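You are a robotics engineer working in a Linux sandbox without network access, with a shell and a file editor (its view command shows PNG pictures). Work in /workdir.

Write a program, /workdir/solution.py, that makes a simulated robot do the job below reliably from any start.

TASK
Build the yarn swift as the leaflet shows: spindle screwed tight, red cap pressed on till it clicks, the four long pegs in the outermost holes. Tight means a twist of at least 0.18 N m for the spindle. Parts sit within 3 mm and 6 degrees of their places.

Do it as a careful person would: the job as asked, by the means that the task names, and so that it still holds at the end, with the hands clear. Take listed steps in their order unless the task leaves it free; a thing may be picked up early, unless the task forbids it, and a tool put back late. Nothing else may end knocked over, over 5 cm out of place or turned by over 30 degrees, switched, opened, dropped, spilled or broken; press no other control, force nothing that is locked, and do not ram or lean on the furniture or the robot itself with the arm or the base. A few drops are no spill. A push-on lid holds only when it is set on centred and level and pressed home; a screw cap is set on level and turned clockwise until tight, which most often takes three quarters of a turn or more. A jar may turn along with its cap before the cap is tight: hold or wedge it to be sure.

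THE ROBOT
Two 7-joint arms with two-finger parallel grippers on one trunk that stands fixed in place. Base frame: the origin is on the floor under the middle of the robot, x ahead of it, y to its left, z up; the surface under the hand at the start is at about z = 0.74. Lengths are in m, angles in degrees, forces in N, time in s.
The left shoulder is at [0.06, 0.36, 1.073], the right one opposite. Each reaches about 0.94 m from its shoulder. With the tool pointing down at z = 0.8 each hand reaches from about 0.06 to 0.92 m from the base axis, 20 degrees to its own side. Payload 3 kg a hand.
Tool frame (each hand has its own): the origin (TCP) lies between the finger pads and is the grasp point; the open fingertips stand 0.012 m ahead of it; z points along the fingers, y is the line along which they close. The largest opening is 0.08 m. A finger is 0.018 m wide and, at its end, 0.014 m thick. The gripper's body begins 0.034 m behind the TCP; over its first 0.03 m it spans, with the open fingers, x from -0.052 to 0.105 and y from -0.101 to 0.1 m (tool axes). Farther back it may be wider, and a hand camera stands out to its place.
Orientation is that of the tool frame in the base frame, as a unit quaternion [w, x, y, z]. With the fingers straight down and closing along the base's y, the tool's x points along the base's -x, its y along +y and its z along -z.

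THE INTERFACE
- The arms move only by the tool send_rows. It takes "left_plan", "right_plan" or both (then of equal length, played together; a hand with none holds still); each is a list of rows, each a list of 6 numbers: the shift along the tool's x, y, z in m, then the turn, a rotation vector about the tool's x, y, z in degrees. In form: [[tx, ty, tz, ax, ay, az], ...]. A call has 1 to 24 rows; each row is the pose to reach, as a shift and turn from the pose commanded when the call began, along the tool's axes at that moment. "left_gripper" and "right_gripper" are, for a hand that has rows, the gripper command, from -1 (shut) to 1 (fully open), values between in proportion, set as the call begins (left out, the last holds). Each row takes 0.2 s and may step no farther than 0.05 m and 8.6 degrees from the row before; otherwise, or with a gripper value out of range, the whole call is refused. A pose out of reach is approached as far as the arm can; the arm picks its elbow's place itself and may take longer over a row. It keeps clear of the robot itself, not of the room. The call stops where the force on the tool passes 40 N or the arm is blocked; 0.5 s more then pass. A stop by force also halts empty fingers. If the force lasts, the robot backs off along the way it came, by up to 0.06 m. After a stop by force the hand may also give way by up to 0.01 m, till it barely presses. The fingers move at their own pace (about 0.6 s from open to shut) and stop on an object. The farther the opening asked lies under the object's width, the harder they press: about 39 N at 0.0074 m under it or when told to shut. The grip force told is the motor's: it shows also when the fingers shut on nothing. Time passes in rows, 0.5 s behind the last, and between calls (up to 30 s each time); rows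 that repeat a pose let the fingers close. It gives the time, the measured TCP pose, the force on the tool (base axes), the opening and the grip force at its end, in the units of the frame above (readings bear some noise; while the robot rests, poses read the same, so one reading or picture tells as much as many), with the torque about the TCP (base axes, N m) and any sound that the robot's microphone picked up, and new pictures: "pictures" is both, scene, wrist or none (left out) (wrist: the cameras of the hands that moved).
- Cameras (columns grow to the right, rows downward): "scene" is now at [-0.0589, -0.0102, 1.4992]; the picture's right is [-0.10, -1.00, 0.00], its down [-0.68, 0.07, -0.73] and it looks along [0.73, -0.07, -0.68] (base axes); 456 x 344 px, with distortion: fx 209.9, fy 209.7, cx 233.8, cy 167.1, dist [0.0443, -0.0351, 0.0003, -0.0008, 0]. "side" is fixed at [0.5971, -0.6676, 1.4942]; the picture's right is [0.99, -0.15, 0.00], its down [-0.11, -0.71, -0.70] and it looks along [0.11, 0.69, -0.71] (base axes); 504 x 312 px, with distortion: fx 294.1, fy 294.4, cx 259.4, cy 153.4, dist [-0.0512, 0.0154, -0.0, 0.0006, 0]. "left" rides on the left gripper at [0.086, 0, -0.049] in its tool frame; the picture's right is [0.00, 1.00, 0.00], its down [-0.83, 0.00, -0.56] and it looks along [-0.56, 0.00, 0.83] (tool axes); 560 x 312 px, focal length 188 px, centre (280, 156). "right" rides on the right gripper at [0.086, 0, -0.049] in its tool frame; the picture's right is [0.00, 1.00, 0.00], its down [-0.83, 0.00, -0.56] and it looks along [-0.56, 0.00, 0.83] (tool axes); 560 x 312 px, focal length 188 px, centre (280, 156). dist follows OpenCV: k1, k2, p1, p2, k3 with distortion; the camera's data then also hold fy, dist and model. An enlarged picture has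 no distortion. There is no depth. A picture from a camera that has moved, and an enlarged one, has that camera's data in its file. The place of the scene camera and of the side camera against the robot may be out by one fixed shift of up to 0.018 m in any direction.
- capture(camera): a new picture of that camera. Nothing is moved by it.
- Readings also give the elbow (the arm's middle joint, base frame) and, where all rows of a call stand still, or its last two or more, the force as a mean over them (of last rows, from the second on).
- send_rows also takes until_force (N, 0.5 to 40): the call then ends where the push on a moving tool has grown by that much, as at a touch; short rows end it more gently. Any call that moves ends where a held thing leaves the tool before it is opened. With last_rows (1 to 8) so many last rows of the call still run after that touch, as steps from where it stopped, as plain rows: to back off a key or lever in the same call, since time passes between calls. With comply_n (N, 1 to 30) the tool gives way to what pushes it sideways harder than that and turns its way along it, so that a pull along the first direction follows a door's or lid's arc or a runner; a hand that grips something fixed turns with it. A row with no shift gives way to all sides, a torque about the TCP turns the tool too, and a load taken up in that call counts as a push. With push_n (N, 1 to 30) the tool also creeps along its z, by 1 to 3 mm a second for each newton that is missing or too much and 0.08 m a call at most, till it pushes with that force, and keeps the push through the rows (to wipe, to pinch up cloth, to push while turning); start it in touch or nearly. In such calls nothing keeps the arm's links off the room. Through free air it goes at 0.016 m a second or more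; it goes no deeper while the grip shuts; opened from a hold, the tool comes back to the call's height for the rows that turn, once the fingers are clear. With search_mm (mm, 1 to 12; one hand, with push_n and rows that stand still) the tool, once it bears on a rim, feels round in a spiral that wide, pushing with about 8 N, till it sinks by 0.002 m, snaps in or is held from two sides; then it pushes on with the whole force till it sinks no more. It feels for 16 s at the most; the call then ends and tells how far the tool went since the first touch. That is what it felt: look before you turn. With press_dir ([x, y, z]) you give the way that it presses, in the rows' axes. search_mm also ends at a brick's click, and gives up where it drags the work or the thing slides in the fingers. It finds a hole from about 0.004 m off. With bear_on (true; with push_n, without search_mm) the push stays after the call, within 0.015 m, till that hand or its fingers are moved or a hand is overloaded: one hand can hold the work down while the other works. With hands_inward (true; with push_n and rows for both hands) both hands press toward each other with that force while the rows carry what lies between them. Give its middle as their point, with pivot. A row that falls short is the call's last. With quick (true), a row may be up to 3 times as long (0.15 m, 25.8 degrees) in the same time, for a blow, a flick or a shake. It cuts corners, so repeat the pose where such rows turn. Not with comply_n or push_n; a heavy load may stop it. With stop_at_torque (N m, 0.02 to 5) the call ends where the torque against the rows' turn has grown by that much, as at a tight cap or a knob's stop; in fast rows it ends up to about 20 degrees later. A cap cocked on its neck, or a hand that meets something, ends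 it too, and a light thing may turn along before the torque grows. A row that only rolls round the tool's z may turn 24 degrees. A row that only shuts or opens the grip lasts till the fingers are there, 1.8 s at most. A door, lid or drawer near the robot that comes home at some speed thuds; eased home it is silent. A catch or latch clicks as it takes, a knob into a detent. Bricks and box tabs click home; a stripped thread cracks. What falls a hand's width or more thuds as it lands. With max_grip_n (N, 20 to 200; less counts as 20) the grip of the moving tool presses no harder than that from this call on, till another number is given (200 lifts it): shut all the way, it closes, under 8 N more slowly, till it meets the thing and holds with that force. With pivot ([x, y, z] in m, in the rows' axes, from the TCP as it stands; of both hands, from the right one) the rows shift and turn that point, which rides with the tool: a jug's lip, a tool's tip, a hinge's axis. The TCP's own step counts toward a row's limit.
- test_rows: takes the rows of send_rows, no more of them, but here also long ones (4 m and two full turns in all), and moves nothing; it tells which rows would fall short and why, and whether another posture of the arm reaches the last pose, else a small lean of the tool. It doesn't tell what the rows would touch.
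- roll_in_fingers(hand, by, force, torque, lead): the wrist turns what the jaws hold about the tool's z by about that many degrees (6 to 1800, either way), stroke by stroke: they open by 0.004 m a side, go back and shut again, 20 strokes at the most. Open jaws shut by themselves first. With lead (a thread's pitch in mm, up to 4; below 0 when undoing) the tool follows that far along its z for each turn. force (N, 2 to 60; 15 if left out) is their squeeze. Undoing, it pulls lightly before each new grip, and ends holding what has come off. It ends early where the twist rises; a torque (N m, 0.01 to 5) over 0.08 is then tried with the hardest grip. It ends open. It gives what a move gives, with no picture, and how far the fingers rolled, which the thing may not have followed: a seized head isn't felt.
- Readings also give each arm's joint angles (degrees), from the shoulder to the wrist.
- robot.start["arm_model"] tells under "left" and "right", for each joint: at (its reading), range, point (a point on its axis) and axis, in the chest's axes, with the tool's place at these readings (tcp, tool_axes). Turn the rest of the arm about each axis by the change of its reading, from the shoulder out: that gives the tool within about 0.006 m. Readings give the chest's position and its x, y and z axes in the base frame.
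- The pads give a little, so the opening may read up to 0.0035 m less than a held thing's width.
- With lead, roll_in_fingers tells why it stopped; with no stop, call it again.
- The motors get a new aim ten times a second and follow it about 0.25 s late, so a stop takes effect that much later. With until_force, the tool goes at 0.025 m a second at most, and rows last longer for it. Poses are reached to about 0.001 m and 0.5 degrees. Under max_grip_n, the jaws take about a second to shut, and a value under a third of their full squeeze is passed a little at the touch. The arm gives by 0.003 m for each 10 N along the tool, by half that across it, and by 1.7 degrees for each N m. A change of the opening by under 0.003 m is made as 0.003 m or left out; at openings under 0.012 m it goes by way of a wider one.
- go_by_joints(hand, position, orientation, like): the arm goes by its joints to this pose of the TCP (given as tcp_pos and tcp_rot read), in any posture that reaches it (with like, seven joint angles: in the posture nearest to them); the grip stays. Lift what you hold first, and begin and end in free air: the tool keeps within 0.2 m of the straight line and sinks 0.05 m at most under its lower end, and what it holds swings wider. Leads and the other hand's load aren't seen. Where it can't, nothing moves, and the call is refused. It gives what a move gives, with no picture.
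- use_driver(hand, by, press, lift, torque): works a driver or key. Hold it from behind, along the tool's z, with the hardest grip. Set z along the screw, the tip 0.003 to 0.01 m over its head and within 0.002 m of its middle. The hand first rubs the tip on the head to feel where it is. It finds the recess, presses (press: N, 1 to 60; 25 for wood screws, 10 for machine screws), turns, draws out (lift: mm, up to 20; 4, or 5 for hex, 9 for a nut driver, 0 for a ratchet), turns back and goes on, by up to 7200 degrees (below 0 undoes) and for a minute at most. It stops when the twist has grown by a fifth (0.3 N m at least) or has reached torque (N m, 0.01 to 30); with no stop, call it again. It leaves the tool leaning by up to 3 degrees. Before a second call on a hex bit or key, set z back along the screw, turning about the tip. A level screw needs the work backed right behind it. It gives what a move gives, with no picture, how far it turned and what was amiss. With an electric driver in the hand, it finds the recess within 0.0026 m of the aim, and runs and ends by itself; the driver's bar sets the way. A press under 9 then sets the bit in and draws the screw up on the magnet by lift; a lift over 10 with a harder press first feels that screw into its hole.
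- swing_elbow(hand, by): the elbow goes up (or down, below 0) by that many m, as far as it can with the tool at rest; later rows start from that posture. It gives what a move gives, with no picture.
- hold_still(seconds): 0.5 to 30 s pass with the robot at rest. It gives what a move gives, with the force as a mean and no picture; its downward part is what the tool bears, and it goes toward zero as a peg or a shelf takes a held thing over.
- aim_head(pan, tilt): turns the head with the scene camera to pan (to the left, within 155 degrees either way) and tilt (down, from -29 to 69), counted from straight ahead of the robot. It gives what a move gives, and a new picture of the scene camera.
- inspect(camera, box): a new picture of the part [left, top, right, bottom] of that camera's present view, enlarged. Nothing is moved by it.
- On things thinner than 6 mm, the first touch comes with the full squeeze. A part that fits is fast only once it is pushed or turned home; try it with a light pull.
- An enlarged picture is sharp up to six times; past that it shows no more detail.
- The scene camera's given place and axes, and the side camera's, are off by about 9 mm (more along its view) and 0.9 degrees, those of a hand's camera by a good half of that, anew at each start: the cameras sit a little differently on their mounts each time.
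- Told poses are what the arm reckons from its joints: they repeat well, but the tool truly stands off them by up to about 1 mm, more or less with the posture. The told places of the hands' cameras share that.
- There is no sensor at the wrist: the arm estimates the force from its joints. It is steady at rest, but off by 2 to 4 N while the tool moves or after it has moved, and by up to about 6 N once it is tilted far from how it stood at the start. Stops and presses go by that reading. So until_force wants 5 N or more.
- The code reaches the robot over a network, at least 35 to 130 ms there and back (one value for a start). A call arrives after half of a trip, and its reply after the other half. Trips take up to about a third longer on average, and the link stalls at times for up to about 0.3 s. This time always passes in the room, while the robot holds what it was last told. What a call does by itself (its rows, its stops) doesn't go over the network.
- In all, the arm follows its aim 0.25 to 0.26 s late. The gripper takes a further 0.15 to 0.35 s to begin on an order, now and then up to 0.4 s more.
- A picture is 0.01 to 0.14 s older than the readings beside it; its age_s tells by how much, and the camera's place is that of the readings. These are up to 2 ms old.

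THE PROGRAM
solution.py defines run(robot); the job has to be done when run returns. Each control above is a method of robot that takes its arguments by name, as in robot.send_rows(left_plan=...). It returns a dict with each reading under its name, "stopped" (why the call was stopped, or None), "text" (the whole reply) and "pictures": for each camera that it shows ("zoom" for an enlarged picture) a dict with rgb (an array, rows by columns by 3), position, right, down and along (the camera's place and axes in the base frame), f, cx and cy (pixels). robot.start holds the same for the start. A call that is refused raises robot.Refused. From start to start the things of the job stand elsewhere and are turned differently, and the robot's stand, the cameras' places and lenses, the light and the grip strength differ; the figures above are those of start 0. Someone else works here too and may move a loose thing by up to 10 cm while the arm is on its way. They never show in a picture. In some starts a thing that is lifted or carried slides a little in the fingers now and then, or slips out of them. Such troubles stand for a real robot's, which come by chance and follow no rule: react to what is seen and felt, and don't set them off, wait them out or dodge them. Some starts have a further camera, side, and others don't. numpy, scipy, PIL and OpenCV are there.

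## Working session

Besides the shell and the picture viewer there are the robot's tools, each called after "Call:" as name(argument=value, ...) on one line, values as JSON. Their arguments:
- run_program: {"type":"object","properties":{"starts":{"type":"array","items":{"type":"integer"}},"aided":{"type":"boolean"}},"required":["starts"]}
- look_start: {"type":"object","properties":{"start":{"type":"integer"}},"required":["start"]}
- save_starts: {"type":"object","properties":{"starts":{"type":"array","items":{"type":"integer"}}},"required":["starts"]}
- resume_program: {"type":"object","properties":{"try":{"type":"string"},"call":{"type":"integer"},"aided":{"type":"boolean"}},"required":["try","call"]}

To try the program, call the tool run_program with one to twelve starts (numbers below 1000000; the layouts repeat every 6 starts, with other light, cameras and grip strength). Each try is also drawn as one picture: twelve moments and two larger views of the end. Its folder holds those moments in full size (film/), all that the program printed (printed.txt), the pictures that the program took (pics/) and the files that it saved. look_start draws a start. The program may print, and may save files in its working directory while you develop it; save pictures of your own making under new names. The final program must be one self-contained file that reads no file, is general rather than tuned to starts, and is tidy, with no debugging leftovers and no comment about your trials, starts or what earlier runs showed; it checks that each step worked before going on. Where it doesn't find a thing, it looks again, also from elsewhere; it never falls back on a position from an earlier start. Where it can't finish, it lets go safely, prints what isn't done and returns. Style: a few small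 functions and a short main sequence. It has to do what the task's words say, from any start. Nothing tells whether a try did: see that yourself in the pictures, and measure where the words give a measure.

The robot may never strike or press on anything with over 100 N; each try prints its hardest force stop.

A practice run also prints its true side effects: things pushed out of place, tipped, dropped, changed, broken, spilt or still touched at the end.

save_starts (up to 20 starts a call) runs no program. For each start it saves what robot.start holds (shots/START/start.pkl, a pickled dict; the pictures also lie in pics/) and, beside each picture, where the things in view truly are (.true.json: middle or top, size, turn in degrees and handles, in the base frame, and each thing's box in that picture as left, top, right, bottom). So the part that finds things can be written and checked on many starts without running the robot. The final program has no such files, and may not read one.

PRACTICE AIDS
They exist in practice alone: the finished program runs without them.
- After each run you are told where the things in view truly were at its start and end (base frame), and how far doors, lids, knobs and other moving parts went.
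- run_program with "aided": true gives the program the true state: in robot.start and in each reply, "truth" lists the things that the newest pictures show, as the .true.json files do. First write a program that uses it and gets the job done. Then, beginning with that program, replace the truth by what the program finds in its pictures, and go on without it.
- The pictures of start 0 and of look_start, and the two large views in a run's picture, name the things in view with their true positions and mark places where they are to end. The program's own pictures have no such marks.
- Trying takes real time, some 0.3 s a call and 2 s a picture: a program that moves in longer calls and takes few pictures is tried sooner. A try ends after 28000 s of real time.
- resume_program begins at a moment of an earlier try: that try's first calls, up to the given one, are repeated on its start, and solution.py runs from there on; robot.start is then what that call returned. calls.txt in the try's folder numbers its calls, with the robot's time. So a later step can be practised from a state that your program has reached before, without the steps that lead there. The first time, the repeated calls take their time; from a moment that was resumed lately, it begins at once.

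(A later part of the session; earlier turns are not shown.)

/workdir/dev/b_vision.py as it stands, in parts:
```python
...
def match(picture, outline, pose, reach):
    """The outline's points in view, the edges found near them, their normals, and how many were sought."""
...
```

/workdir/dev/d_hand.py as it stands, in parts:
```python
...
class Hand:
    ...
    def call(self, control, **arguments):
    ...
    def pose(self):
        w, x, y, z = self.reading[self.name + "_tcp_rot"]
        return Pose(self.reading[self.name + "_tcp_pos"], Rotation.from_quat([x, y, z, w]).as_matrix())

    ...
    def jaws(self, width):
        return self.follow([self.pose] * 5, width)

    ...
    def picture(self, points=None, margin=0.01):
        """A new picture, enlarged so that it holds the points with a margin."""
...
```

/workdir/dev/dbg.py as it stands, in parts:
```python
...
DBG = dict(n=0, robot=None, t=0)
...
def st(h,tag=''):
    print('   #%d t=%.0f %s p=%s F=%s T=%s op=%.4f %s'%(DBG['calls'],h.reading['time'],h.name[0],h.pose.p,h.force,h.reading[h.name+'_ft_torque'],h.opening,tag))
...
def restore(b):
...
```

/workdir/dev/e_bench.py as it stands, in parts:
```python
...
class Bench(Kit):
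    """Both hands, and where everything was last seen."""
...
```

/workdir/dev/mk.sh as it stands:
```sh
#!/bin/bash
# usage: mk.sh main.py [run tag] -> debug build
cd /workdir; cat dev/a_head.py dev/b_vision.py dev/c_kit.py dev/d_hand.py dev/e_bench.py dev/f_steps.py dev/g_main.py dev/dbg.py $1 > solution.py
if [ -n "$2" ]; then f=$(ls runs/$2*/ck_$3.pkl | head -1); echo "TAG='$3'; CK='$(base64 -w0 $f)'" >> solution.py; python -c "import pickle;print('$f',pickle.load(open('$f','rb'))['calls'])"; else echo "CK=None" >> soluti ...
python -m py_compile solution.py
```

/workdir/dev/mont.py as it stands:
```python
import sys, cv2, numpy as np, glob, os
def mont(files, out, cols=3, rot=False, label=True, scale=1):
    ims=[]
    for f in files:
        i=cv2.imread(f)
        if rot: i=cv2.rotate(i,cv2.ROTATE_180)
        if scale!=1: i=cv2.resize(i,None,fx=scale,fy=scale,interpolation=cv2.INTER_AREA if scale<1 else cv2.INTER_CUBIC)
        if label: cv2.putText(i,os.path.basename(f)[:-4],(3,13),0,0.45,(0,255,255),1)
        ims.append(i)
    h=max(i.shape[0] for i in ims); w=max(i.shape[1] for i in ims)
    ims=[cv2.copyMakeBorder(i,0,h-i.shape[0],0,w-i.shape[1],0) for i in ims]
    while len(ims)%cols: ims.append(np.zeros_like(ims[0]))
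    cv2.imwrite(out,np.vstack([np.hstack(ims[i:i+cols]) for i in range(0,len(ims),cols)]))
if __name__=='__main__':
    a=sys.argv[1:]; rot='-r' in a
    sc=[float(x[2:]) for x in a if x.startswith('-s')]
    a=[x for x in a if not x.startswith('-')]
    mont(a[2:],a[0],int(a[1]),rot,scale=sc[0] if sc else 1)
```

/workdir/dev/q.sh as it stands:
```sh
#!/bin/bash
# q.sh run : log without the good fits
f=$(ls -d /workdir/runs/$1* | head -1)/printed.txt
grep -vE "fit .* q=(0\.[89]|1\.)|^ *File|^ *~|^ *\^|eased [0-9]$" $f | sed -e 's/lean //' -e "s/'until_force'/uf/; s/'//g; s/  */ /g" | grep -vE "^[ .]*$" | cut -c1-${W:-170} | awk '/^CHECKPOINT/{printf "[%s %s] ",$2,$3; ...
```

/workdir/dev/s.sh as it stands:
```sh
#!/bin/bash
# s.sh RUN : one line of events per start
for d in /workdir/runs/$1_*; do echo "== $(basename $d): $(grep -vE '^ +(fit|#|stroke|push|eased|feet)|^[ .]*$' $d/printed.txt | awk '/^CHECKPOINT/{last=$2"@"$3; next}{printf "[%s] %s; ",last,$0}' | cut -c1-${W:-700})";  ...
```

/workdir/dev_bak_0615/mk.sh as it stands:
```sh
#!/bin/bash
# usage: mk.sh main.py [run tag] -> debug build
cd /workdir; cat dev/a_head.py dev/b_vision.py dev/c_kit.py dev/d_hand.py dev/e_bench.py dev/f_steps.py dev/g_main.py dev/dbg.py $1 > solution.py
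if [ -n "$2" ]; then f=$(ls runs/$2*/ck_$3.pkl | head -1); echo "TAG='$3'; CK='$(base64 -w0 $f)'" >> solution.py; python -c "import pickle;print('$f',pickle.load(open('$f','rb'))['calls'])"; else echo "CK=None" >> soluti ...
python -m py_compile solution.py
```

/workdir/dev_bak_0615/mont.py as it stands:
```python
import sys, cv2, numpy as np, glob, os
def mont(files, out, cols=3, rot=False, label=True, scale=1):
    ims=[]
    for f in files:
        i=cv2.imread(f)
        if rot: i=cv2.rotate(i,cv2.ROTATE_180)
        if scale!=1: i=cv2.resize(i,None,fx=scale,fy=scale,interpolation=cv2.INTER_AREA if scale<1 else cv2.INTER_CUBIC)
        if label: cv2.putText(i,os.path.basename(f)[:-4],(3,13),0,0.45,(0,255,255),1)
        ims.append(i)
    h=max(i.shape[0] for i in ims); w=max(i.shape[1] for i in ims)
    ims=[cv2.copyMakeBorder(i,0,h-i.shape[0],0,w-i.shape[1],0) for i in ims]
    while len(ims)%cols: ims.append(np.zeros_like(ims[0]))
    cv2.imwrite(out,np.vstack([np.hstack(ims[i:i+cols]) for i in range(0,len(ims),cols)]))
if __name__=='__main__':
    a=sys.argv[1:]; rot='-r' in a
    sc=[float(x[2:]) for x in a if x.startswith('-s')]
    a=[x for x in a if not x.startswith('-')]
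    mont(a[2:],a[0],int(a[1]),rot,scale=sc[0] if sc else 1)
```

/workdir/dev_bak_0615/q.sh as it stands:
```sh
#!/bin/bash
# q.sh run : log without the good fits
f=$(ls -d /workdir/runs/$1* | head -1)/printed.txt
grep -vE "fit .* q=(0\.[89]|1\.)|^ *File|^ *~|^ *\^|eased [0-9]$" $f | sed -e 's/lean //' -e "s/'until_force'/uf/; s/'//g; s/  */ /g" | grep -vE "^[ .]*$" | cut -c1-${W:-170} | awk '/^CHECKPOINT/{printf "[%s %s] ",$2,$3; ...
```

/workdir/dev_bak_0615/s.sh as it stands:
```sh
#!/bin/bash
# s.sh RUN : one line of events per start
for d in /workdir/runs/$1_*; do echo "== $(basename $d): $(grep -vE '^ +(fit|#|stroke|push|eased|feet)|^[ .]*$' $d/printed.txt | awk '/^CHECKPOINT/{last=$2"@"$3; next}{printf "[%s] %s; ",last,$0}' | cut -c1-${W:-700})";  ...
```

```bash
cd /workdir; dev/s.sh 048 | sed 's/\[[a-z0-9]*@[0-9]*\] FAILED finish the left.*/FINISH-REACH/' | cut -c1-500; dev/q.sh 048_start6 | head -30
```

```text
== 048_start10: [foot@71] cross_feet: the cross foot slipped out of the fingers; [dark@309]    not eased [-0.0071  0.0643  6.3661] 4.1; [dark@309] stack_arm: the pale arm does not go down; [washer@413] press_cap: the top washer is not seen where it should be; FINISH-REACH
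== 048_start12: [spindle@133] screw_spindle: the spindle does not get tight; [tight@273] stack_ring: the spacer ring does not go down; [peg1@601] set_peg: the hole in the dark arm is not seen where it should be; [trouble631@631] set_peg: the skein peg 1 is not seen where it should be; [trouble641@641] set_peg: the skein peg 1 is not seen where it should be; [trouble650@650] FAILED peg2 the skein peg 1 is not seen where it should be; 
== 048_start13: FINISH-REACH
== 048_start14: [bearing@312] stack_arm: the dark arm does not sit in its place; [dark@369] stack_arm: the pale arm slipped out of the fingers; [peg0@531] set_peg: the skein peg 2 does not sit in its place; [peg1@639] set_peg: the skein peg 3 does not sit in its place; [peg3@818] set_peg: the yarn end peg does not sit in its place; [finish@925] ALL DONE; 
== 048_start15: [peg0@459] set_peg: the skein peg 2 is not seen in the fingers; [peg1@534] set_peg: the skein peg 3 is not seen in the fingers; [trouble563@563] set_peg: the skein peg 3 does not sit in its place; [finish@782] ALL DONE; 
== 048_start16: [prep@10] park: not found: cross foot; [cap@413] set_peg: the skein peg 1 is not seen in the fingers; [peg0@495] set_peg: the skein peg 2 is not seen in the fingers; [peg3@724] set_peg: the yarn end peg does not sit in its place; FINISH-REACH
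== 048_start6: [pale@346] stack_ring: the top washer does not sit in its place; [trouble372@372] stack_ring: no way to grip the top washer; [trouble372@372] stack_ring: no way to grip the top washer; [trouble372@372] FAILED washer no way to grip the top washer; 
== 048_start7: [cross@89] set_spindle: the spindle does not go down; [trouble112@112] set_spindle: the spindle does not go down; [trouble126@126] set_spindle: the spindle does not go down; [trouble142@142] FAILED spindle the spindle does not go down; 
[prep 10]  fit 4 cross foot q=0.78 (0.8023 0.1772 0.7399 yaw 1.66 0.03) true [0.804, 0.177] bot 0.740 yaw 2.0 tilt 0 0.55 0.54 0.78
 fit 6 peg holder q=0.70 (0.8013 0.2847 0.7400 yaw 2.33 0.01) true [0.802, 0.285] bot 0.740 yaw -87.0 tilt 0 0.70
[p1 39] [p2 55] [foot 72]  fit 19 cross foot q=0.67 (0.7884 0.1796 0.7394 yaw 1.82 0.03) true [0.748, 0.178] bot 0.740 yaw 2.0 tilt 0
 #81 t=132 l p=[0.7083 0.1743 0.7563] F=[11.2 -0.3 4.5] T=[0.37, 0.23, 0.45] op=0.0400 {} [stopped in row 4 (left hand): the force on the tool passed its limit at 169 N (
 fit 24 held cross foot q=0.78 (0.8444 0.1387 0.7449 yaw 1.83 0.59) true [0.81, 0.138] bot 0.745 yaw 2.0 tilt 0
[cross 115]  fit 35 held spindle q=0.76 (0.6552 -0.0243 0.7709 yaw -89.97 0.28) true [0.655, -0.024] bot 0.770 yaw -95.0 tilt 1
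[spindle 139] s1.4 s1.1 s1.1 s1.5 s0.9 s1.3 s1.3 s1.2 s7.4  feet turned 10.6 sunk 2.5 twist 0.47
 fit 39 spindle q=0.79 (0.6793 -0.0213 0.7421 yaw -0.00 0.52) true [0.68, -0.021] bot 0.742 yaw -109.0 tilt 0
[tight 236] [spacer 261] [bearing 286] [dark 310] [pale 346]  fit 60 top washer q=0.67 (0.8630 -0.4093 0.7719 yaw -91.58 0.08) true [0.864, -0.408] bot 0.772 yaw -92.0 tilt 0
stack_ring: the top washer does not sit in its place
[trouble372 372] stack_ring: no way to grip the top washer
[trouble372 372] stack_ring: no way to grip the top washer
[trouble372 372] FAILED washer no way to grip the top washer
```

```bash
cd /workdir; sed -n '/CHECKPOINT foot/,/CHECKPOINT cross/p' runs/048_start6/printed.txt | cut -c1-420; sed -n 74,84p runs/048_start6/joints.txt | tail -12; grep -E "^(7[5-9]|8[0-5]) " runs/048_start6/joints.txt; python dev/mont.py pics/a.png 2 runs/048_start6/fit0{19,20,24,64}.jpg
```

```text
CHECKPOINT foot 72
  fit 19 cross foot q=0.67 (0.7884 0.1796 0.7394 yaw 1.82 lean 0.03) true [0.748, 0.178] bot 0.740 yaw 2.0 tilt 0
   #81 t=132 l p=[0.7083 0.1743 0.7563] F=[11.2 -0.3  4.5] T=[0.37, 0.23, 0.45] op=0.0400 {} ['stopped in row 4 (left hand): the force on the tool passed its limit at 169 N (the readings are from after the stop)']
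  fit 20 held cross foot q=0.80 (0.7871 0.1767 0.7387 yaw 1.92 lean 0.29) true [0.729, 0.176] bot 0.744 yaw 2.0 tilt 1
  fit 21 held cross foot q=0.80 (0.7871 0.1767 0.7387 yaw 1.92 lean 0.29) true [0.736, 0.179] bot 0.757 yaw 3.0 tilt 2
  fit 22 held cross foot q=0.82 (0.7730 0.1766 0.7385 yaw 1.91 lean 1.04) true [0.735, 0.179] bot 0.755 yaw 3.0 tilt 1
  fit 23 held cross foot q=0.83 (0.7584 0.1760 0.7386 yaw 1.91 lean 0.49) true [0.735, 0.179] bot 0.756 yaw 3.0 tilt 1
  fit 24 held cross foot q=0.78 (0.8444 0.1387 0.7449 yaw 1.83 lean 0.59) true [0.81, 0.138] bot 0.745 yaw 2.0 tilt 0
  fit 25 held cross foot q=0.81 (0.8479 0.1388 0.7449 yaw 1.84 lean 0.45) true [0.81, 0.137] bot 0.746 yaw 2.0 tilt 0
  fit 26 held cross foot q=1.00 (0.8098 0.1373 0.7450 yaw 1.84 lean 0.45) true [0.81, 0.137] bot 0.746 yaw 2.0 tilt 0
  fit 27 cross foot q=0.99 (0.8427 0.1368 0.7391 yaw 1.85 lean 0.12) true [0.843, 0.137] bot 0.740 yaw 2.0 tilt 0
  fit 28 cross foot q=1.00 (0.8427 0.1368 0.7391 yaw 1.82 lean 0.05) true [0.843, 0.137] bot 0.740 yaw 2.0 tilt 0
  fit 29 held cross foot q=0.99 (0.8428 0.1369 0.7393 yaw 1.61 lean 0.08) true [0.843, 0.137] bot 0.740 yaw 2.0 tilt 0
  fit 30 held cross foot q=0.98 (0.6705 0.0284 0.7697 yaw -0.09 lean 0.34) true [0.671, 0.029] bot 0.770 yaw 0.0 tilt 0
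  fit 31 swift foot q=0.97 (0.6699 -0.0311 0.7391 yaw 89.33 lean 0.25) true [0.671, -0.03] bot 0.740 yaw -90.0 tilt 0
  fit 32 cross foot q=0.99 (0.6791 -0.0223 0.7391 yaw -0.34 lean 0.23) true [0.68, -0.022] bot 0.740 yaw 0.0 tilt 0
CHECKPOINT cross 115
125 r [3.9, 46.1, 29.6, 94.7, -29.7, 46.2, -139.5] [ 0.6548 -0.0245  0.8259] 6
129 r [5.3, 49.9, 28.6, 88.5, -30.0, 48.1, -140.4] [ 0.6786 -0.022   0.8197] 6
130 r [5.3, 50.3, 28.6, 88.2, -30.2, 48.0, -140.9] [ 0.6795 -0.0222  0.8165] 6
131 r [5.2, 50.4, 28.8, 88.0, -29.8, 48.5, -141.1] [ 0.6787 -0.0223  0.8166] 6
132 r [5.3, 50.3, 28.6, 88.2, -30.2, 48.0, -140.9] [ 0.6795 -0.0225  0.8163] 6
133 r [5.0, 50.3, 28.8, 88.7, -30.0, 47.3, -141.0] [ 0.6786 -0.0226  0.8152] 6
134 r [5.4, 50.5, 28.5, 88.1, -30.2, 47.9, -140.8] [ 0.6794 -0.0222  0.8149] 6
135 r [5.4, 50.5, 28.5, 88.3, -30.3, 47.7, -140.8] [ 0.6788 -0.022   0.8142] 6
136 r [5.3, 50.4, 28.5, 88.4, -30.3, 47.6, -140.8] [ 0.6786 -0.023   0.8137] 6
137 r [5.0, 50.9, 28.8, 88.1, -29.8, 47.8, -141.3] [ 0.6788 -0.0222  0.8127] 6
138 r [5.4, 50.8, 28.4, 87.9, -30.3, 47.7, -140.9] [ 0.6799 -0.0224  0.8119] 6
76 l [52.3, 56.7, -46.0, 111.8, -43.7, -21.0, -96.8] [0.7084 0.1769 0.7855] 2
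77 l [51.7, 61.2, -45.5, 109.6, -41.8, -22.7, -96.5] [0.7081 0.1773 0.7577] 1
78 l [51.8, 61.2, -45.6, 109.6, -41.6, -22.5, -96.3] [0.7083 0.1777 0.7577] 2
79 l [52.0, 61.4, -45.8, 109.6, -41.5, -22.8, -96.2] [0.7083 0.1775 0.7579] 2
80 l [51.4, 61.0, -45.2, 109.4, -42.2, -22.5, -96.3] [0.7083 0.1773 0.7575] 2
81 l [49.4, 59.2, -42.7, 108.8, -44.2, -19.8, -96.3] [0.7083 0.1743 0.7563] 2
```

View /workdir/pics/a.png

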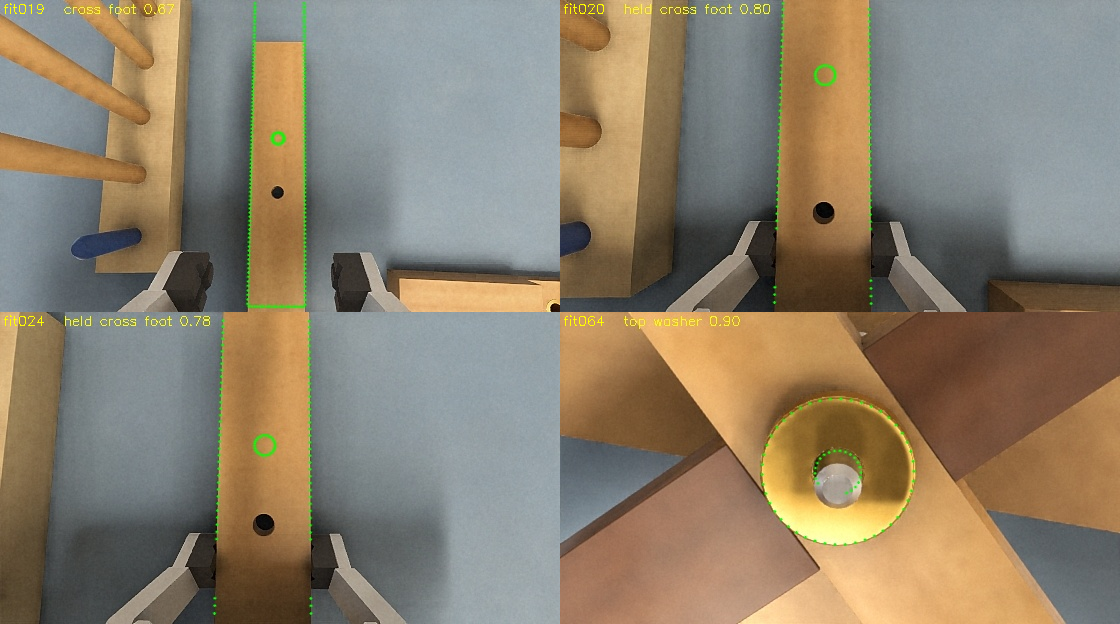

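```bash
cd /workdir; sed -n 72,88p runs/048_start6/calls.txt | tr '\n' ';'; cat > dev/m4.py <<'EOF'
def run(robot):
    b=bench=Bench(robot); restore(b)
    R,L=b.hands
    def tr(tag):
        L.picture(); t=[t for t in DBG['truth'] if t['name']=='cross foot'][0]; st(L,'%s %s %s'%(tag,t['centre'],t['tilt']))
    print('tilt',L.pose.lean)
    for k in range(3):
        tr('idle'); L.call('hold_still',seconds=1)
    for w in (0.046,0.042,0.036,0):
        r=L.jaws(w); tr(str(w))
    for k in range(3):
        L.call('hold_still',seconds=1); tr('idle')
    print(' '*1300+'.')
EOF
dev/mk.sh dev/m4.py 048_start6 foot
```

```text
72 114.0 s inspect;73 118.8 s send_rows;74 123.8 s send_rows;75 123.9 s inspect;76 125.5 s send_rows;77 127.7 s send_rows;78 128.8 s send_rows;79 129.9 s send_rows;80 130.9 s send_rows;81 132.5 s send_rows;82 132.6 s capture;83 132.8 s capture;84 132.9 s capture;85 133.1 s capture;86 133.5 s capture;87 135.1 s send_rows;88 137.7 s send_rows;runs/048_start6/ck_foot.pkl 72
```

Call:
resume_program(try="048_start6", call=80, aided=true)

```text
start 6: the program ran to its end; ended at 148 s after 20 calls; force stops 2, the hardest at 41 N; side effects: swift cross is still touched; picture: runs/049_start6/film.png
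truly, at the start (base frame, m): swift foot middle [0.806, -0.067, 0.75], turned -117.0 degrees; cross foot middle [0.804, 0.177, 0.75], turned 2.0 degrees; spacer ring middle [0.867, -0.288, 0.777], turned -92.0 degrees; bearing washer middle [0.865, -0.353, 0.774], turned -92.0 degrees; top washer middle [0.864, -0.408, 0.774], turned -92.0 degrees; dark swift arm middle [0.678, -0.097, 0.748], turned -90.0 degrees; pale swift arm middle [0.594, -0.103, 0.748], turned -88.0 degrees; skein peg middle [0.757, 0.283, 0.798], turned -87.0 degrees; skein peg middle [0.802, 0.285, 0.798], turned -87.0 degrees; skein peg middle [0.847, 0.287, 0.798], turned -87.0 degrees; skein peg middle [0.892, 0.289, 0.798], turned -87.0 degrees; yarn end peg middle [0.712, 0.281, 0.773], turned -87.0 degrees; spindle middle [0.796, -0.301, 0.786], turned -92.0 degrees; spindle cap middle [0.794, -0.381, 0.776], turned -92.0 degrees; peg holder middle [0.802, 0.285, 0.75], turned -87.0 degrees
truly, at the end (base frame, m): swift foot middle [0.671, -0.03, 0.75], turned -90.0 degrees; cross foot middle [0.726, 0.178, 0.75], turned 2.0 degrees; spacer ring middle [0.867, -0.288, 0.777], turned -92.0 degrees; bearing washer middle [0.865, -0.353, 0.774], turned -92.0 degrees; top washer middle [0.864, -0.408, 0.774], turned -92.0 degrees; dark swift arm middle [0.636, -0.439, 0.748], turned -90.0 degrees; pale swift arm middle [0.572, -0.439, 0.748], turned -90.0 degrees; skein peg middle [0.757, 0.283, 0.798], turned -87.0 degrees; skein peg middle [0.802, 0.285, 0.798], turned -87.0 degrees; skein peg middle [0.847, 0.287, 0.798], turned -87.0 degrees; skein peg middle [0.892, 0.289, 0.798], turned -87.0 degrees; yarn end peg middle [0.712, 0.281, 0.773], turned -87.0 degrees; spindle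 middle [0.796, -0.301, 0.786], turned -92.0 degrees; spindle cap middle [0.794, -0.381, 0.776], turned -92.0 degrees; peg holder middle [0.802, 0.285, 0.75], turned -87.0 degrees; parts board middle [0.83, -0.342, 0.758], turned -92.0 degrees
 4.  19.7] T=[0.2, 1.53, -0.12] op=0.0461 0.046 [0.725, 0.179, 0.75] 0
   #82 t=140 l p=[0.7082 0.1773 0.7578] F=[-1.8  3.5 21. ] T=[0.2, 1.69, -0.15] op=0.0423 0.042 [0.725, 0.179, 0.75] 0
   #83 t=141 l p=[0.7087 0.1767 0.7587] F=[2.5 1.2 1.6] T=[0.06, 0.53, 0.0] op=0.0400 {} ['stopped in row 1 (left hand): the force on the tool passed its limit at 40 N (the readings are from after the stop)']
   #84 t=141 l p=[0.7087 0.1767 0.7587] F=[2.5 1.2 1.6] T=[0.06, 0.53, 0.0] op=0.0400 0.036 [0.725, 0.178, 0.75] 0
   #86 t=143 l p=[0.7085 0.1774 0.7573] F=[3.8 0.4 2.8] T=[0.14, -0.02, 0.14] op=0.0400 0 [0.726, 0.178, 0.75] 0
   #88 t=144 l p=[0.7076 0.1771 0.7571] F=[ 3.3 -0.3  7.2] T=[0.09, 0.67, 0.21] op=0.0400 idle [0.726, 0.178, 0.752] 0
   #89 t=146 l p=[0.7073 0.1771 0.7571] F=[ 0.  -0.5 -2.4] T=[0.15, 0.28, 0.24] op=0.0400 {'seconds': 1} ['stopped (left hand): the force on the tool passed its limit at 41 N (the readings are from after the stop)']
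   #90 t=146 l p=[0.7073 0.1771 0.7571] F=[ 0.  -0.5 -2.4] T=[0.15, 0.28, 0.24] op=0.0400 idle [0.726, 0.178, 0.75] 0
   #92 t=148 l p=[0.7076 0.1772 0.7569] F=[ 0.7 -0.8  1.2] T=[0.3, 0.17, 0.23] op=0.0400 idle [0.726, 0.178, 0.751] 0
                                                                                                                                                                                                                                                                                                                                                                                                                                                                                                                                                                                                                                                                                                                                                                                                                                                                                                                                                                                                                                                                                                                                                                                                                                                                                                                                                    .
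```

```bash
cd /workdir; cut -c1-300 runs/049_start6/printed.txt | head -16
```

```text
tilt 140.73947874287074
   #73 t=131 l p=[0.7082 0.1773 0.7576] F=[-2.   4.8 19.5] T=[0.16, 1.53, -0.06] op=0.0519 idle [0.725, 0.179, 0.75] 0
   #75 t=133 l p=[0.7082 0.1773 0.7576] F=[-1.9  4.7 19.6] T=[0.15, 1.53, -0.04] op=0.0519 idle [0.725, 0.179, 0.75] 0
   #77 t=134 l p=[0.7082 0.1772 0.7576] F=[-2.1  4.7 19.3] T=[0.17, 1.5, -0.07] op=0.0519 idle [0.725, 0.179, 0.75] 0
   #80 t=138 l p=[0.7082 0.1772 0.7574] F=[-1.8  4.  19.7] T=[0.2, 1.53, -0.12] op=0.0461 0.046 [0.725, 0.179, 0.75] 0
   #82 t=140 l p=[0.7082 0.1773 0.7578] F=[-1.8  3.5 21. ] T=[0.2, 1.69, -0.15] op=0.0423 0.042 [0.725, 0.179, 0.75] 0
   #83 t=141 l p=[0.7087 0.1767 0.7587] F=[2.5 1.2 1.6] T=[0.06, 0.53, 0.0] op=0.0400 {} ['stopped in row 1 (left hand): the force on the tool passed its limit at 40 N (the readings are from after the stop)']
   #84 t=141 l p=[0.7087 0.1767 0.7587] F=[2.5 1.2 1.6] T=[0.06, 0.53, 0.0] op=0.0400 0.036 [0.725, 0.178, 0.75] 0
   #86 t=143 l p=[0.7085 0.1774 0.7573] F=[3.8 0.4 2.8] T=[0.14, -0.02, 0.14] op=0.0400 0 [0.726, 0.178, 0.75] 0
   #88 t=144 l p=[0.7076 0.1771 0.7571] F=[ 3.3 -0.3  7.2] T=[0.09, 0.67, 0.21] op=0.0400 idle [0.726, 0.178, 0.752] 0
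   #89 t=146 l p=[0.7073 0.1771 0.7571] F=[ 0.  -0.5 -2.4] T=[0.15, 0.28, 0.24] op=0.0400 {'seconds': 1} ['stopped (left hand): the force on the tool passed its limit at 41 N (the readings are from after the stop)']
   #90 t=146 l p=[0.7073 0.1771 0.7571] F=[ 0.  -0.5 -2.4] T=[0.15, 0.28, 0.24] op=0.0400 idle [0.726, 0.178, 0.75] 0
   #92 t=148 l p=[0.7076 0.1772 0.7569] F=[ 0.7 -0.8  1.2] T=[0.3, 0.17, 0.23] op=0.0400 idle [0.726, 0.178, 0.751] 0
                                                                                                                                                                                                                                                                                                            
```

```bash
cd /workdir; for s in 12 15 16; do echo == $s; W=150 dev/q.sh 048_start$s | grep -v "q=0.7" | cut -c1-150 | head -34; done
```

```text
== 12
[prep 10] [p1 40] [p2 56]  fit 17 held swift foot q=0.47 (0.6725 -0.0283 0.7499 yaw 89.98 2.41) true [0.672, -0.027] bot 0.740 yaw -90.0 tilt 0
[spindle 133] s3.1  feet turned -0.2 sunk 0.3 twist 0.00
s2.2  feet turned -0.0 sunk 0.2 twist 0.00
s2.4 s2.5 s2.2  feet turned -0.0 sunk 0.3 twist 0.00
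s1.4  feet turned -0.0 sunk 0.1 twist 0.00
screw_spindle: the spindle does not get tight
[trouble240 240] s1.9 s5.0  feet turned 2.0 sunk 2.6 twist 0.45
[tight 273]  #295 t=557 r p=[ 0.6843 -0.0249 0.831 ] F=[ 1.5 -1.2 -3.1] T=[0.17, 0.15, 0.15] op=0.0343 {uf: 7} [stopped in row 3 (right hand): touch]
stack_ring: the spacer ring does not go down
 #391 t=684 r p=[ 0.7115 -0.0042 0.8244] F=[ 1.9 -2. -2.5] T=[0.18, 0.23, 0.05] op=0.0298 {uf: 8} [stopped in row 4 (right hand): touch]
 eased 10
[washer 433]  #456 t=766 r p=[ 0.6893 -0.0244 0.8273] F=[-4.8 -5. 11.5] T=[0.06, 0.19, 0.14] op=0.0246 {push_n: 12} [heard: snap]
 push 19:0 17:0 14:0 12:3 11:4 10:5 8:8 6:8 3:8 1:8 -1:8 -1:13 -2:16 -2:20
[peg0 531]  push 19:0 17:3 15:1 12:1 10:4 8:5 5:6 3:6 1:4 -1:5 -2:8 -2:11 -3:15 -3:19
[peg1 601]  fit 98 held skein peg 3 q=0.52 (0.6857 0.1605 0.8182 yaw 100.01 0.57) true [0.686, 0.161] bot 0.796 yaw 14.0 tilt 0
 fit 100 hole in the dark arm q=0.25 (0.6741 0.1836 0.7907 yaw -83.84 0.75) 
set_peg: the hole in the dark arm is not seen where it should be
[trouble631 631]  fit 103 skein peg 1 q=0.12 (0.6895 -0.2347 0.7935 yaw -80.82 1.10) true [0.714, -0.233] bot 0.793 yaw -161.0 tilt 1
set_peg: the skein peg 1 is not seen where it should be
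[trouble641 641]  fit 106 skein peg 1 q=0.15 (0.6895 -0.2330 0.7935 yaw -80.83 0.60) true [0.714, -0.233] bot 0.793 yaw -161.0 tilt 1
set_peg: the skein peg 1 is not seen where it should be
[trouble650 650] FAILED peg2 the skein peg 1 is not seen where it should be
== 15
[spindle 116] s1.1 s1.3 s0.8 s0.9 s0.8 s1.0 s1.2 s1.0 s5.4  feet turned 6.4 sunk 2.9 twist 0.41
 fit 35 spacer ring q=0.69 (0.6658 -0.0070 0.7755 yaw -100.00 0.12) true [0.666, -0.007] bot 0.776 yaw -98.0 tilt 0
[bearing 271] [dark 297] [pale 332]  fit 51 top washer q=0.65 (0.8422 -0.3607 0.7720 yaw -102.58 0.06) true [0.841, -0.361] bot 0.772 yaw -100.0 tilt 
 eased 10
 #385 t=679 r p=[ 0.6674 -0.0054 0.827 ] F=[-4.4 -2.4 11.4] T=[-0.18, 0.09, 0.0] op=0.0242 {push_n: 12} [heard: snap]
 push 19:0 16:-1 14:0 12:3 10:3 8:5 6:5 4:5 2:6 -1:6 -1:11 -2:16 -2:19
[peg0 459]  fit 73 held skein peg 2 q=0.57 (0.6859 0.3066 0.7455 yaw -13.70 0.54) true [0.686, 0.306] bot 0.746 yaw -100.0 tilt 0
 fit 74 held skein peg 2 q=0.57 (0.6859 0.3066 0.7455 yaw -13.70 0.54) true [0.686, 0.306] bot 0.746 yaw -100.0 tilt 0
 fit 75 held skein peg 2 q=0.57 (0.6859 0.3066 0.7455 yaw -13.70 0.54) true [0.686, 0.306] bot 0.746 yaw -100.0 tilt 0
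 fit 76 held skein peg 2 q=0.57 (0.6859 0.3066 0.7455 yaw -13.70 0.54) true [0.686, 0.306] bot 0.746 yaw -100.0 tilt 0
set_peg: the skein peg 2 is not seen in the fingers
 push 18:0 16:1 13:1 11:1 10:4 9:6 7:9 5:8 2:8 0:9 -1:11 -2:14 -3:18
[peg1 534]  fit 85 held skein peg 3 q=0.58 (0.7303 0.2984 0.7473 yaw -14.07 0.41) true [0.73, 0.298] bot 0.748 yaw -101.0 tilt 0
 fit 86 held skein peg 3 q=0.59 (0.7292 0.2986 0.7471 yaw -14.06 0.31) true [0.73, 0.298] bot 0.748 yaw -101.0 tilt 0
 fit 87 held skein peg 3 q=0.62 (0.7042 0.3014 0.7407 yaw -14.03 5.07) true [0.73, 0.298] bot 0.748 yaw -101.0 tilt 0
 fit 88 held skein peg 3 q=0.62 (0.7042 0.3014 0.7407 yaw -14.03 5.07) true [0.73, 0.298] bot 0.748 yaw -101.0 tilt 0
set_peg: the skein peg 3 is not seen in the fingers
 push 19:0 17:-0 14:-0 11:-1 10:3 9:5 8:8 6:9 3:8 1:10 -2:9 -3:12 -3:17
set_peg: the skein peg 3 does not sit in its place
[trouble610 610]  fit 94 skein peg 3 q=0.62 (0.6637 0.2051 0.7946 yaw 89.79 1.31) true [0.663, 0.204] bot 0.793 yaw 3.0 tilt 1
 push 1:0 -1:0 -2:4 -3:7 -2:11 -3:13 -3:17
[peg2 651]  push 19:0 17:0 14:0 12:-1 10:2 8:3 6:4 3:4 1:4 -1:5 -2:10 -2:12 -2:18
[peg3 717]  push 19:0 17:1 14:1 13:3 11:5 10:6 6:6 4:7 1:6 0:9 0:12 -0:17
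[blue 772] [finish 782] ALL DONE
== 16
[prep 10]  fit 5 cross foot q=0.63 (0.8554 0.2041 0.7400 yaw 1.16 0.00) true [0.89, 0.205] bot 0.740 yaw 1.0 tilt 0 0.37 0.63
 fit 7 cross foot q=0.23 (0.8358 0.7421 0.7400 yaw -0.11 0.00) true [0.89, 0.205] bot 0.740 yaw 1.0 tilt 0 0.23
park: not found: cross foot
[p1 48] [p2 66] [foot 89] [cross 110]  fit 32 held spindle q=0.68 (0.7736 -0.2797 0.7450 yaw -98.74 0.70) true [0.775, -0.279] bot 0.746 yaw -96.0 til
[spindle 134] s0.7 s0.6 s0.8 s1.1 s0.7 s0.9 s0.9 s1.0 s4.7  feet turned 7.3 sunk 2.3 twist 0.51
 eased 11
 #408 t=708 r p=[ 0.6884 -0.0224 0.8272] F=[-4.1 -2.8 10.5] T=[0.15, 0.14, 0.31] op=0.0243 {push_n: 12} [heard: snap]
[cap 413]  fit 74 held skein peg 1 q=0.56 (0.6593 0.3098 0.7455 yaw -1.10 0.69) true [0.66, 0.311] bot 0.746 yaw -91.0 tilt 0
 fit 75 held skein peg 1 q=0.58 (0.6797 0.3096 0.7335 yaw -1.13 2.44) true [0.66, 0.311] bot 0.746 yaw -91.0 tilt 0
 fit 76 held skein peg 1 q=0.62 (0.6828 0.3097 0.7284 yaw -1.11 4.11) true [0.705, 0.311] bot 0.746 yaw -91.0 tilt 0
 fit 77 held skein peg 1 q=0.62 (0.6828 0.3097 0.7284 yaw -1.11 4.11) true [0.705, 0.311] bot 0.746 yaw -91.0 tilt 0
set_peg: the skein peg 1 is not seen in the fingers
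[trouble442 442]  push 19:0 17:1 15:0 12:0 11:4 10:5 8:7 6:7 3:7 1:6 -1:8 -1:11 -1:14 -2:19
[peg0 495]  fit 86 held skein peg 2 q=0.50 (0.7052 0.3107 0.7457 yaw -1.11 0.33) true [0.705, 0.311] bot 0.746 yaw -91.0 tilt 0
 fit 87 held skein peg 2 q=0.54 (0.7067 0.3093 0.7460 yaw -1.10 0.86) true [0.705, 0.311] bot 0.746 yaw -91.0 tilt 0
 fit 88 held skein peg 2 q=0.54 (0.7067 0.3093 0.7460 yaw -1.10 0.86) true [0.705, 0.311] bot 0.746 yaw -91.0 tilt 0
 fit 89 held skein peg 2 q=0.55 (0.7388 0.3089 0.7556 yaw -0.93 17.86) true [0.75, 0.31] bot 0.746 yaw -91.0 tilt 0
set_peg: the skein peg 2 is not seen in the fingers
[trouble523 523]  push 19:0 17:1 14:0 12:1 10:4 9:5 7:7 5:7 3:7 -0:7 -2:8 -2:12 -2:15 -3:20
[peg1 576]  fit 98 held skein peg 3 q=0.53 (0.7497 0.3098 0.7452 yaw -1.05 0.05) true [0.75, 0.31] bot 0.746 yaw -91.0 tilt 0
 fit 99 held skein peg 3 q=0.56 (0.7496 0.3096 0.7452 yaw -1.05 0.10) true [0.75, 0.31] bot 0.746 yaw -91.0 tilt 0
 fit 100 held skein peg 3 q=0.66 (0.7792 0.3079 0.7384 yaw -1.07 0.37) true [0.795, 0.309] bot 0.746 yaw -91.0 tilt 0
 fit 101 held skein peg 3 q=0.66 (0.7792 0.3079 0.7384 yaw -1.07 0.37) true [0.795, 0.309] bot 0.746 yaw -91.0 tilt 0
 fit 102 held skein peg 3 q=0.13 (0.6870 0.1634 0.8157 yaw 89.46 0.42) true [0.684, 0.134] bot 0.824 yaw 0.0 tilt 0
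 fit 103 held skein peg 3 q=0.36 (0.6861 0.1423 0.8257 yaw 89.45 0.97) true [0.684, 0.134] bot 0.824 yaw 0.0 tilt 0
 push 19:0 16:0 14:1 12:0 10:2 8:5 6:6 4:5 2:6 -1:6 -2:7 -3:10 -3:16 -3:20
[peg2 654]  push 19:0 16:-0 14:-0 11:0 10:3 9:6 7:7 5:7 3:8 0:8 -2:10 -3:12 -3:16 -3:20
[peg3 724]  push 19:0 16:-0 15:0 12:3 10:3 8:4 6:4 4:5 1:4 0:7 0:12 -0:16 -0:21
set_peg: the yarn end peg does not sit in its place
[trouble782 782]  push 1:0 0:5 0:9 0:14 0:17 -0:22
[blue 820]  #828 t=1256 l p=[ 0.5953 -0.0603 0.8071] F=[-2.5 -0.7 0.7] T=[-0.2, 0.05, -0.21] op=0.0298 {uf: 12} [left hand out of reach, approached as
[finish 831] FAILED finish the left hand was stopped on its way: out of reach
```

```bash
cd /workdir; python - <<'EOF'
import re
for s in (13,14):
    last=None
    for l in open(f'runs/048_start{s}/joints.txt'):
        m=re.match(r'(\d+) (\w) \[(.*?)\] \[(.*?)\] (\S+)',l)
        if m[2]!='l': continue
        q=eval('['+m[3]+']')
        if last is None or max(abs(a-b) for a,b in zip(q[:3],last[:3]))>25: print(s,m[1],[round(x) for x in q],m[4],m[5]); last=q
    print()
EOF
grep CHECK runs/048_start13/printed.txt | tr '\n' ' ' | sed 's/CHECKPOINT //g'
```

```text
13 6 [14, 16, 7, 101, -2, 63, 22] 0.6524 0.1392 1.051  180
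13 8 [6, -10, 5, 147, -48, 8, -124] 0.5698 0.22   1.0399 0
13 21 [6, -4, -22, 138, -2, 46, -150] 0.5206 0.4997 0.9797 45
13 78 [17, 51, -3, 77, 3, 52, -169] 0.7748 0.1676 0.8315 -3
13 98 [10, -4, -27, 138, -3, 46, -150] 0.5217 0.5001 0.9798 45
13 414 [17, 31, -11, 100, 8, 50, -185] 0.7216 0.2777 0.9088 -7
13 465 [22, -5, -39, 138, -4, 46, -149] 0.5205 0.5003 0.9796 45
13 481 [24, 40, -23, 88, 18, 56, -190] 0.7611 0.2995 0.9084 -5
13 491 [52, 36, -39, 102, 29, 51, -95] 0.6845 0.1673 0.9035 86
13 533 [44, -8, -61, 138, -10, 47, -145] 0.5208 0.5002 0.9798 45
13 548 [26, 50, -34, 75, 29, 64, -194] 0.7998 0.3211 0.9091 -3
13 559 [60, 43, -51, 100, 40, 57, -99] 0.6883 0.165  0.9037 88
13 600 [59, -16, -75, 138, -21, 49, -136] 0.5194 0.4993 0.9798 45
13 615 [156, -65, -130, 56, -46, 76, -164] 0.8398 0.3436 0.9087 -1
13 720 [158, -70, -103, 99, -72, 75, -108]  0.5878 -0.0221  0.8806 -0
13 725 [164, -99, -90, 90, -98, 90, -82]  0.5961 -0.0612  0.8071 25

14 6 [16, -2, 5, 123, 0, 59, 21] 0.5557 0.168  1.0556 180
14 21 [12, -4, -29, 138, -3, 46, -150] 0.52   0.5003 0.9783 45
14 61 [30, 65, -15, 55, 24, 56, -52] 0.8062 0.0465 0.8321 116
14 95 [24, 45, 12, 97, 7, 42, -154]  0.5955 -0.0294  0.785  -0
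14 102 [0, -5, -17, 139, -2, 46, -150] 0.5179 0.4995 0.9796 45
14 485 [6, 38, -2, 87, 2, 55, -180] 0.7679 0.3069 0.9101 -4
14 493 [36, 26, -19, 111, 13, 45, -68] 0.65   0.1607 0.9053 102
14 532 [15, -5, -32, 138, -3, 46, -150] 0.52   0.5002 0.9798 45
14 547 [15, 47, -18, 74, 15, 61, -187] 0.8039 0.331  0.9077 -3
14 555 [47, 37, -36, 98, 27, 53, -86] 0.7    0.1661 0.9065 94
14 640 [21, -5, -38, 138, -4, 47, -149] 0.5209 0.5006 0.9815 45
14 657 [11, 57, -20, 57, 18, 69, -186] 0.8406 0.3562 0.9089 -0
14 665 [49, 36, -37, 100, 28, 53, -94] 0.6907 0.1649 0.906  86
14 752 [24, -6, -40, 138, -5, 46, -148] 0.5204 0.5008 0.9799 45
14 768 [12, 56, -22, 64, 23, 49, -190] 0.879  0.3807 0.9086 1
14 776 [61, 45, -49, 96, 22, 58, -85] 0.6915 0.1626 0.907  88
14 824 [32, 41, -29, 97, 25, 48, -185] 0.7292 0.2805 0.8591 3
14 874 [58, 47, -41, 87, 32, 60, -81] 0.6947 0.0533 0.9022 90
14 926 [44, -9, -60, 138, -10, 47, -144] 0.5187 0.4997 0.9792 45

prep 10 p1 37 p2 57 foot 75 cross 97 spindle 120 tight 222 spacer 250 bearing 277 dark 304 pale 340 washer 367 cap 396 peg0 464 peg1 532 peg2 599 peg3 663 blue 718 finish 728 
```

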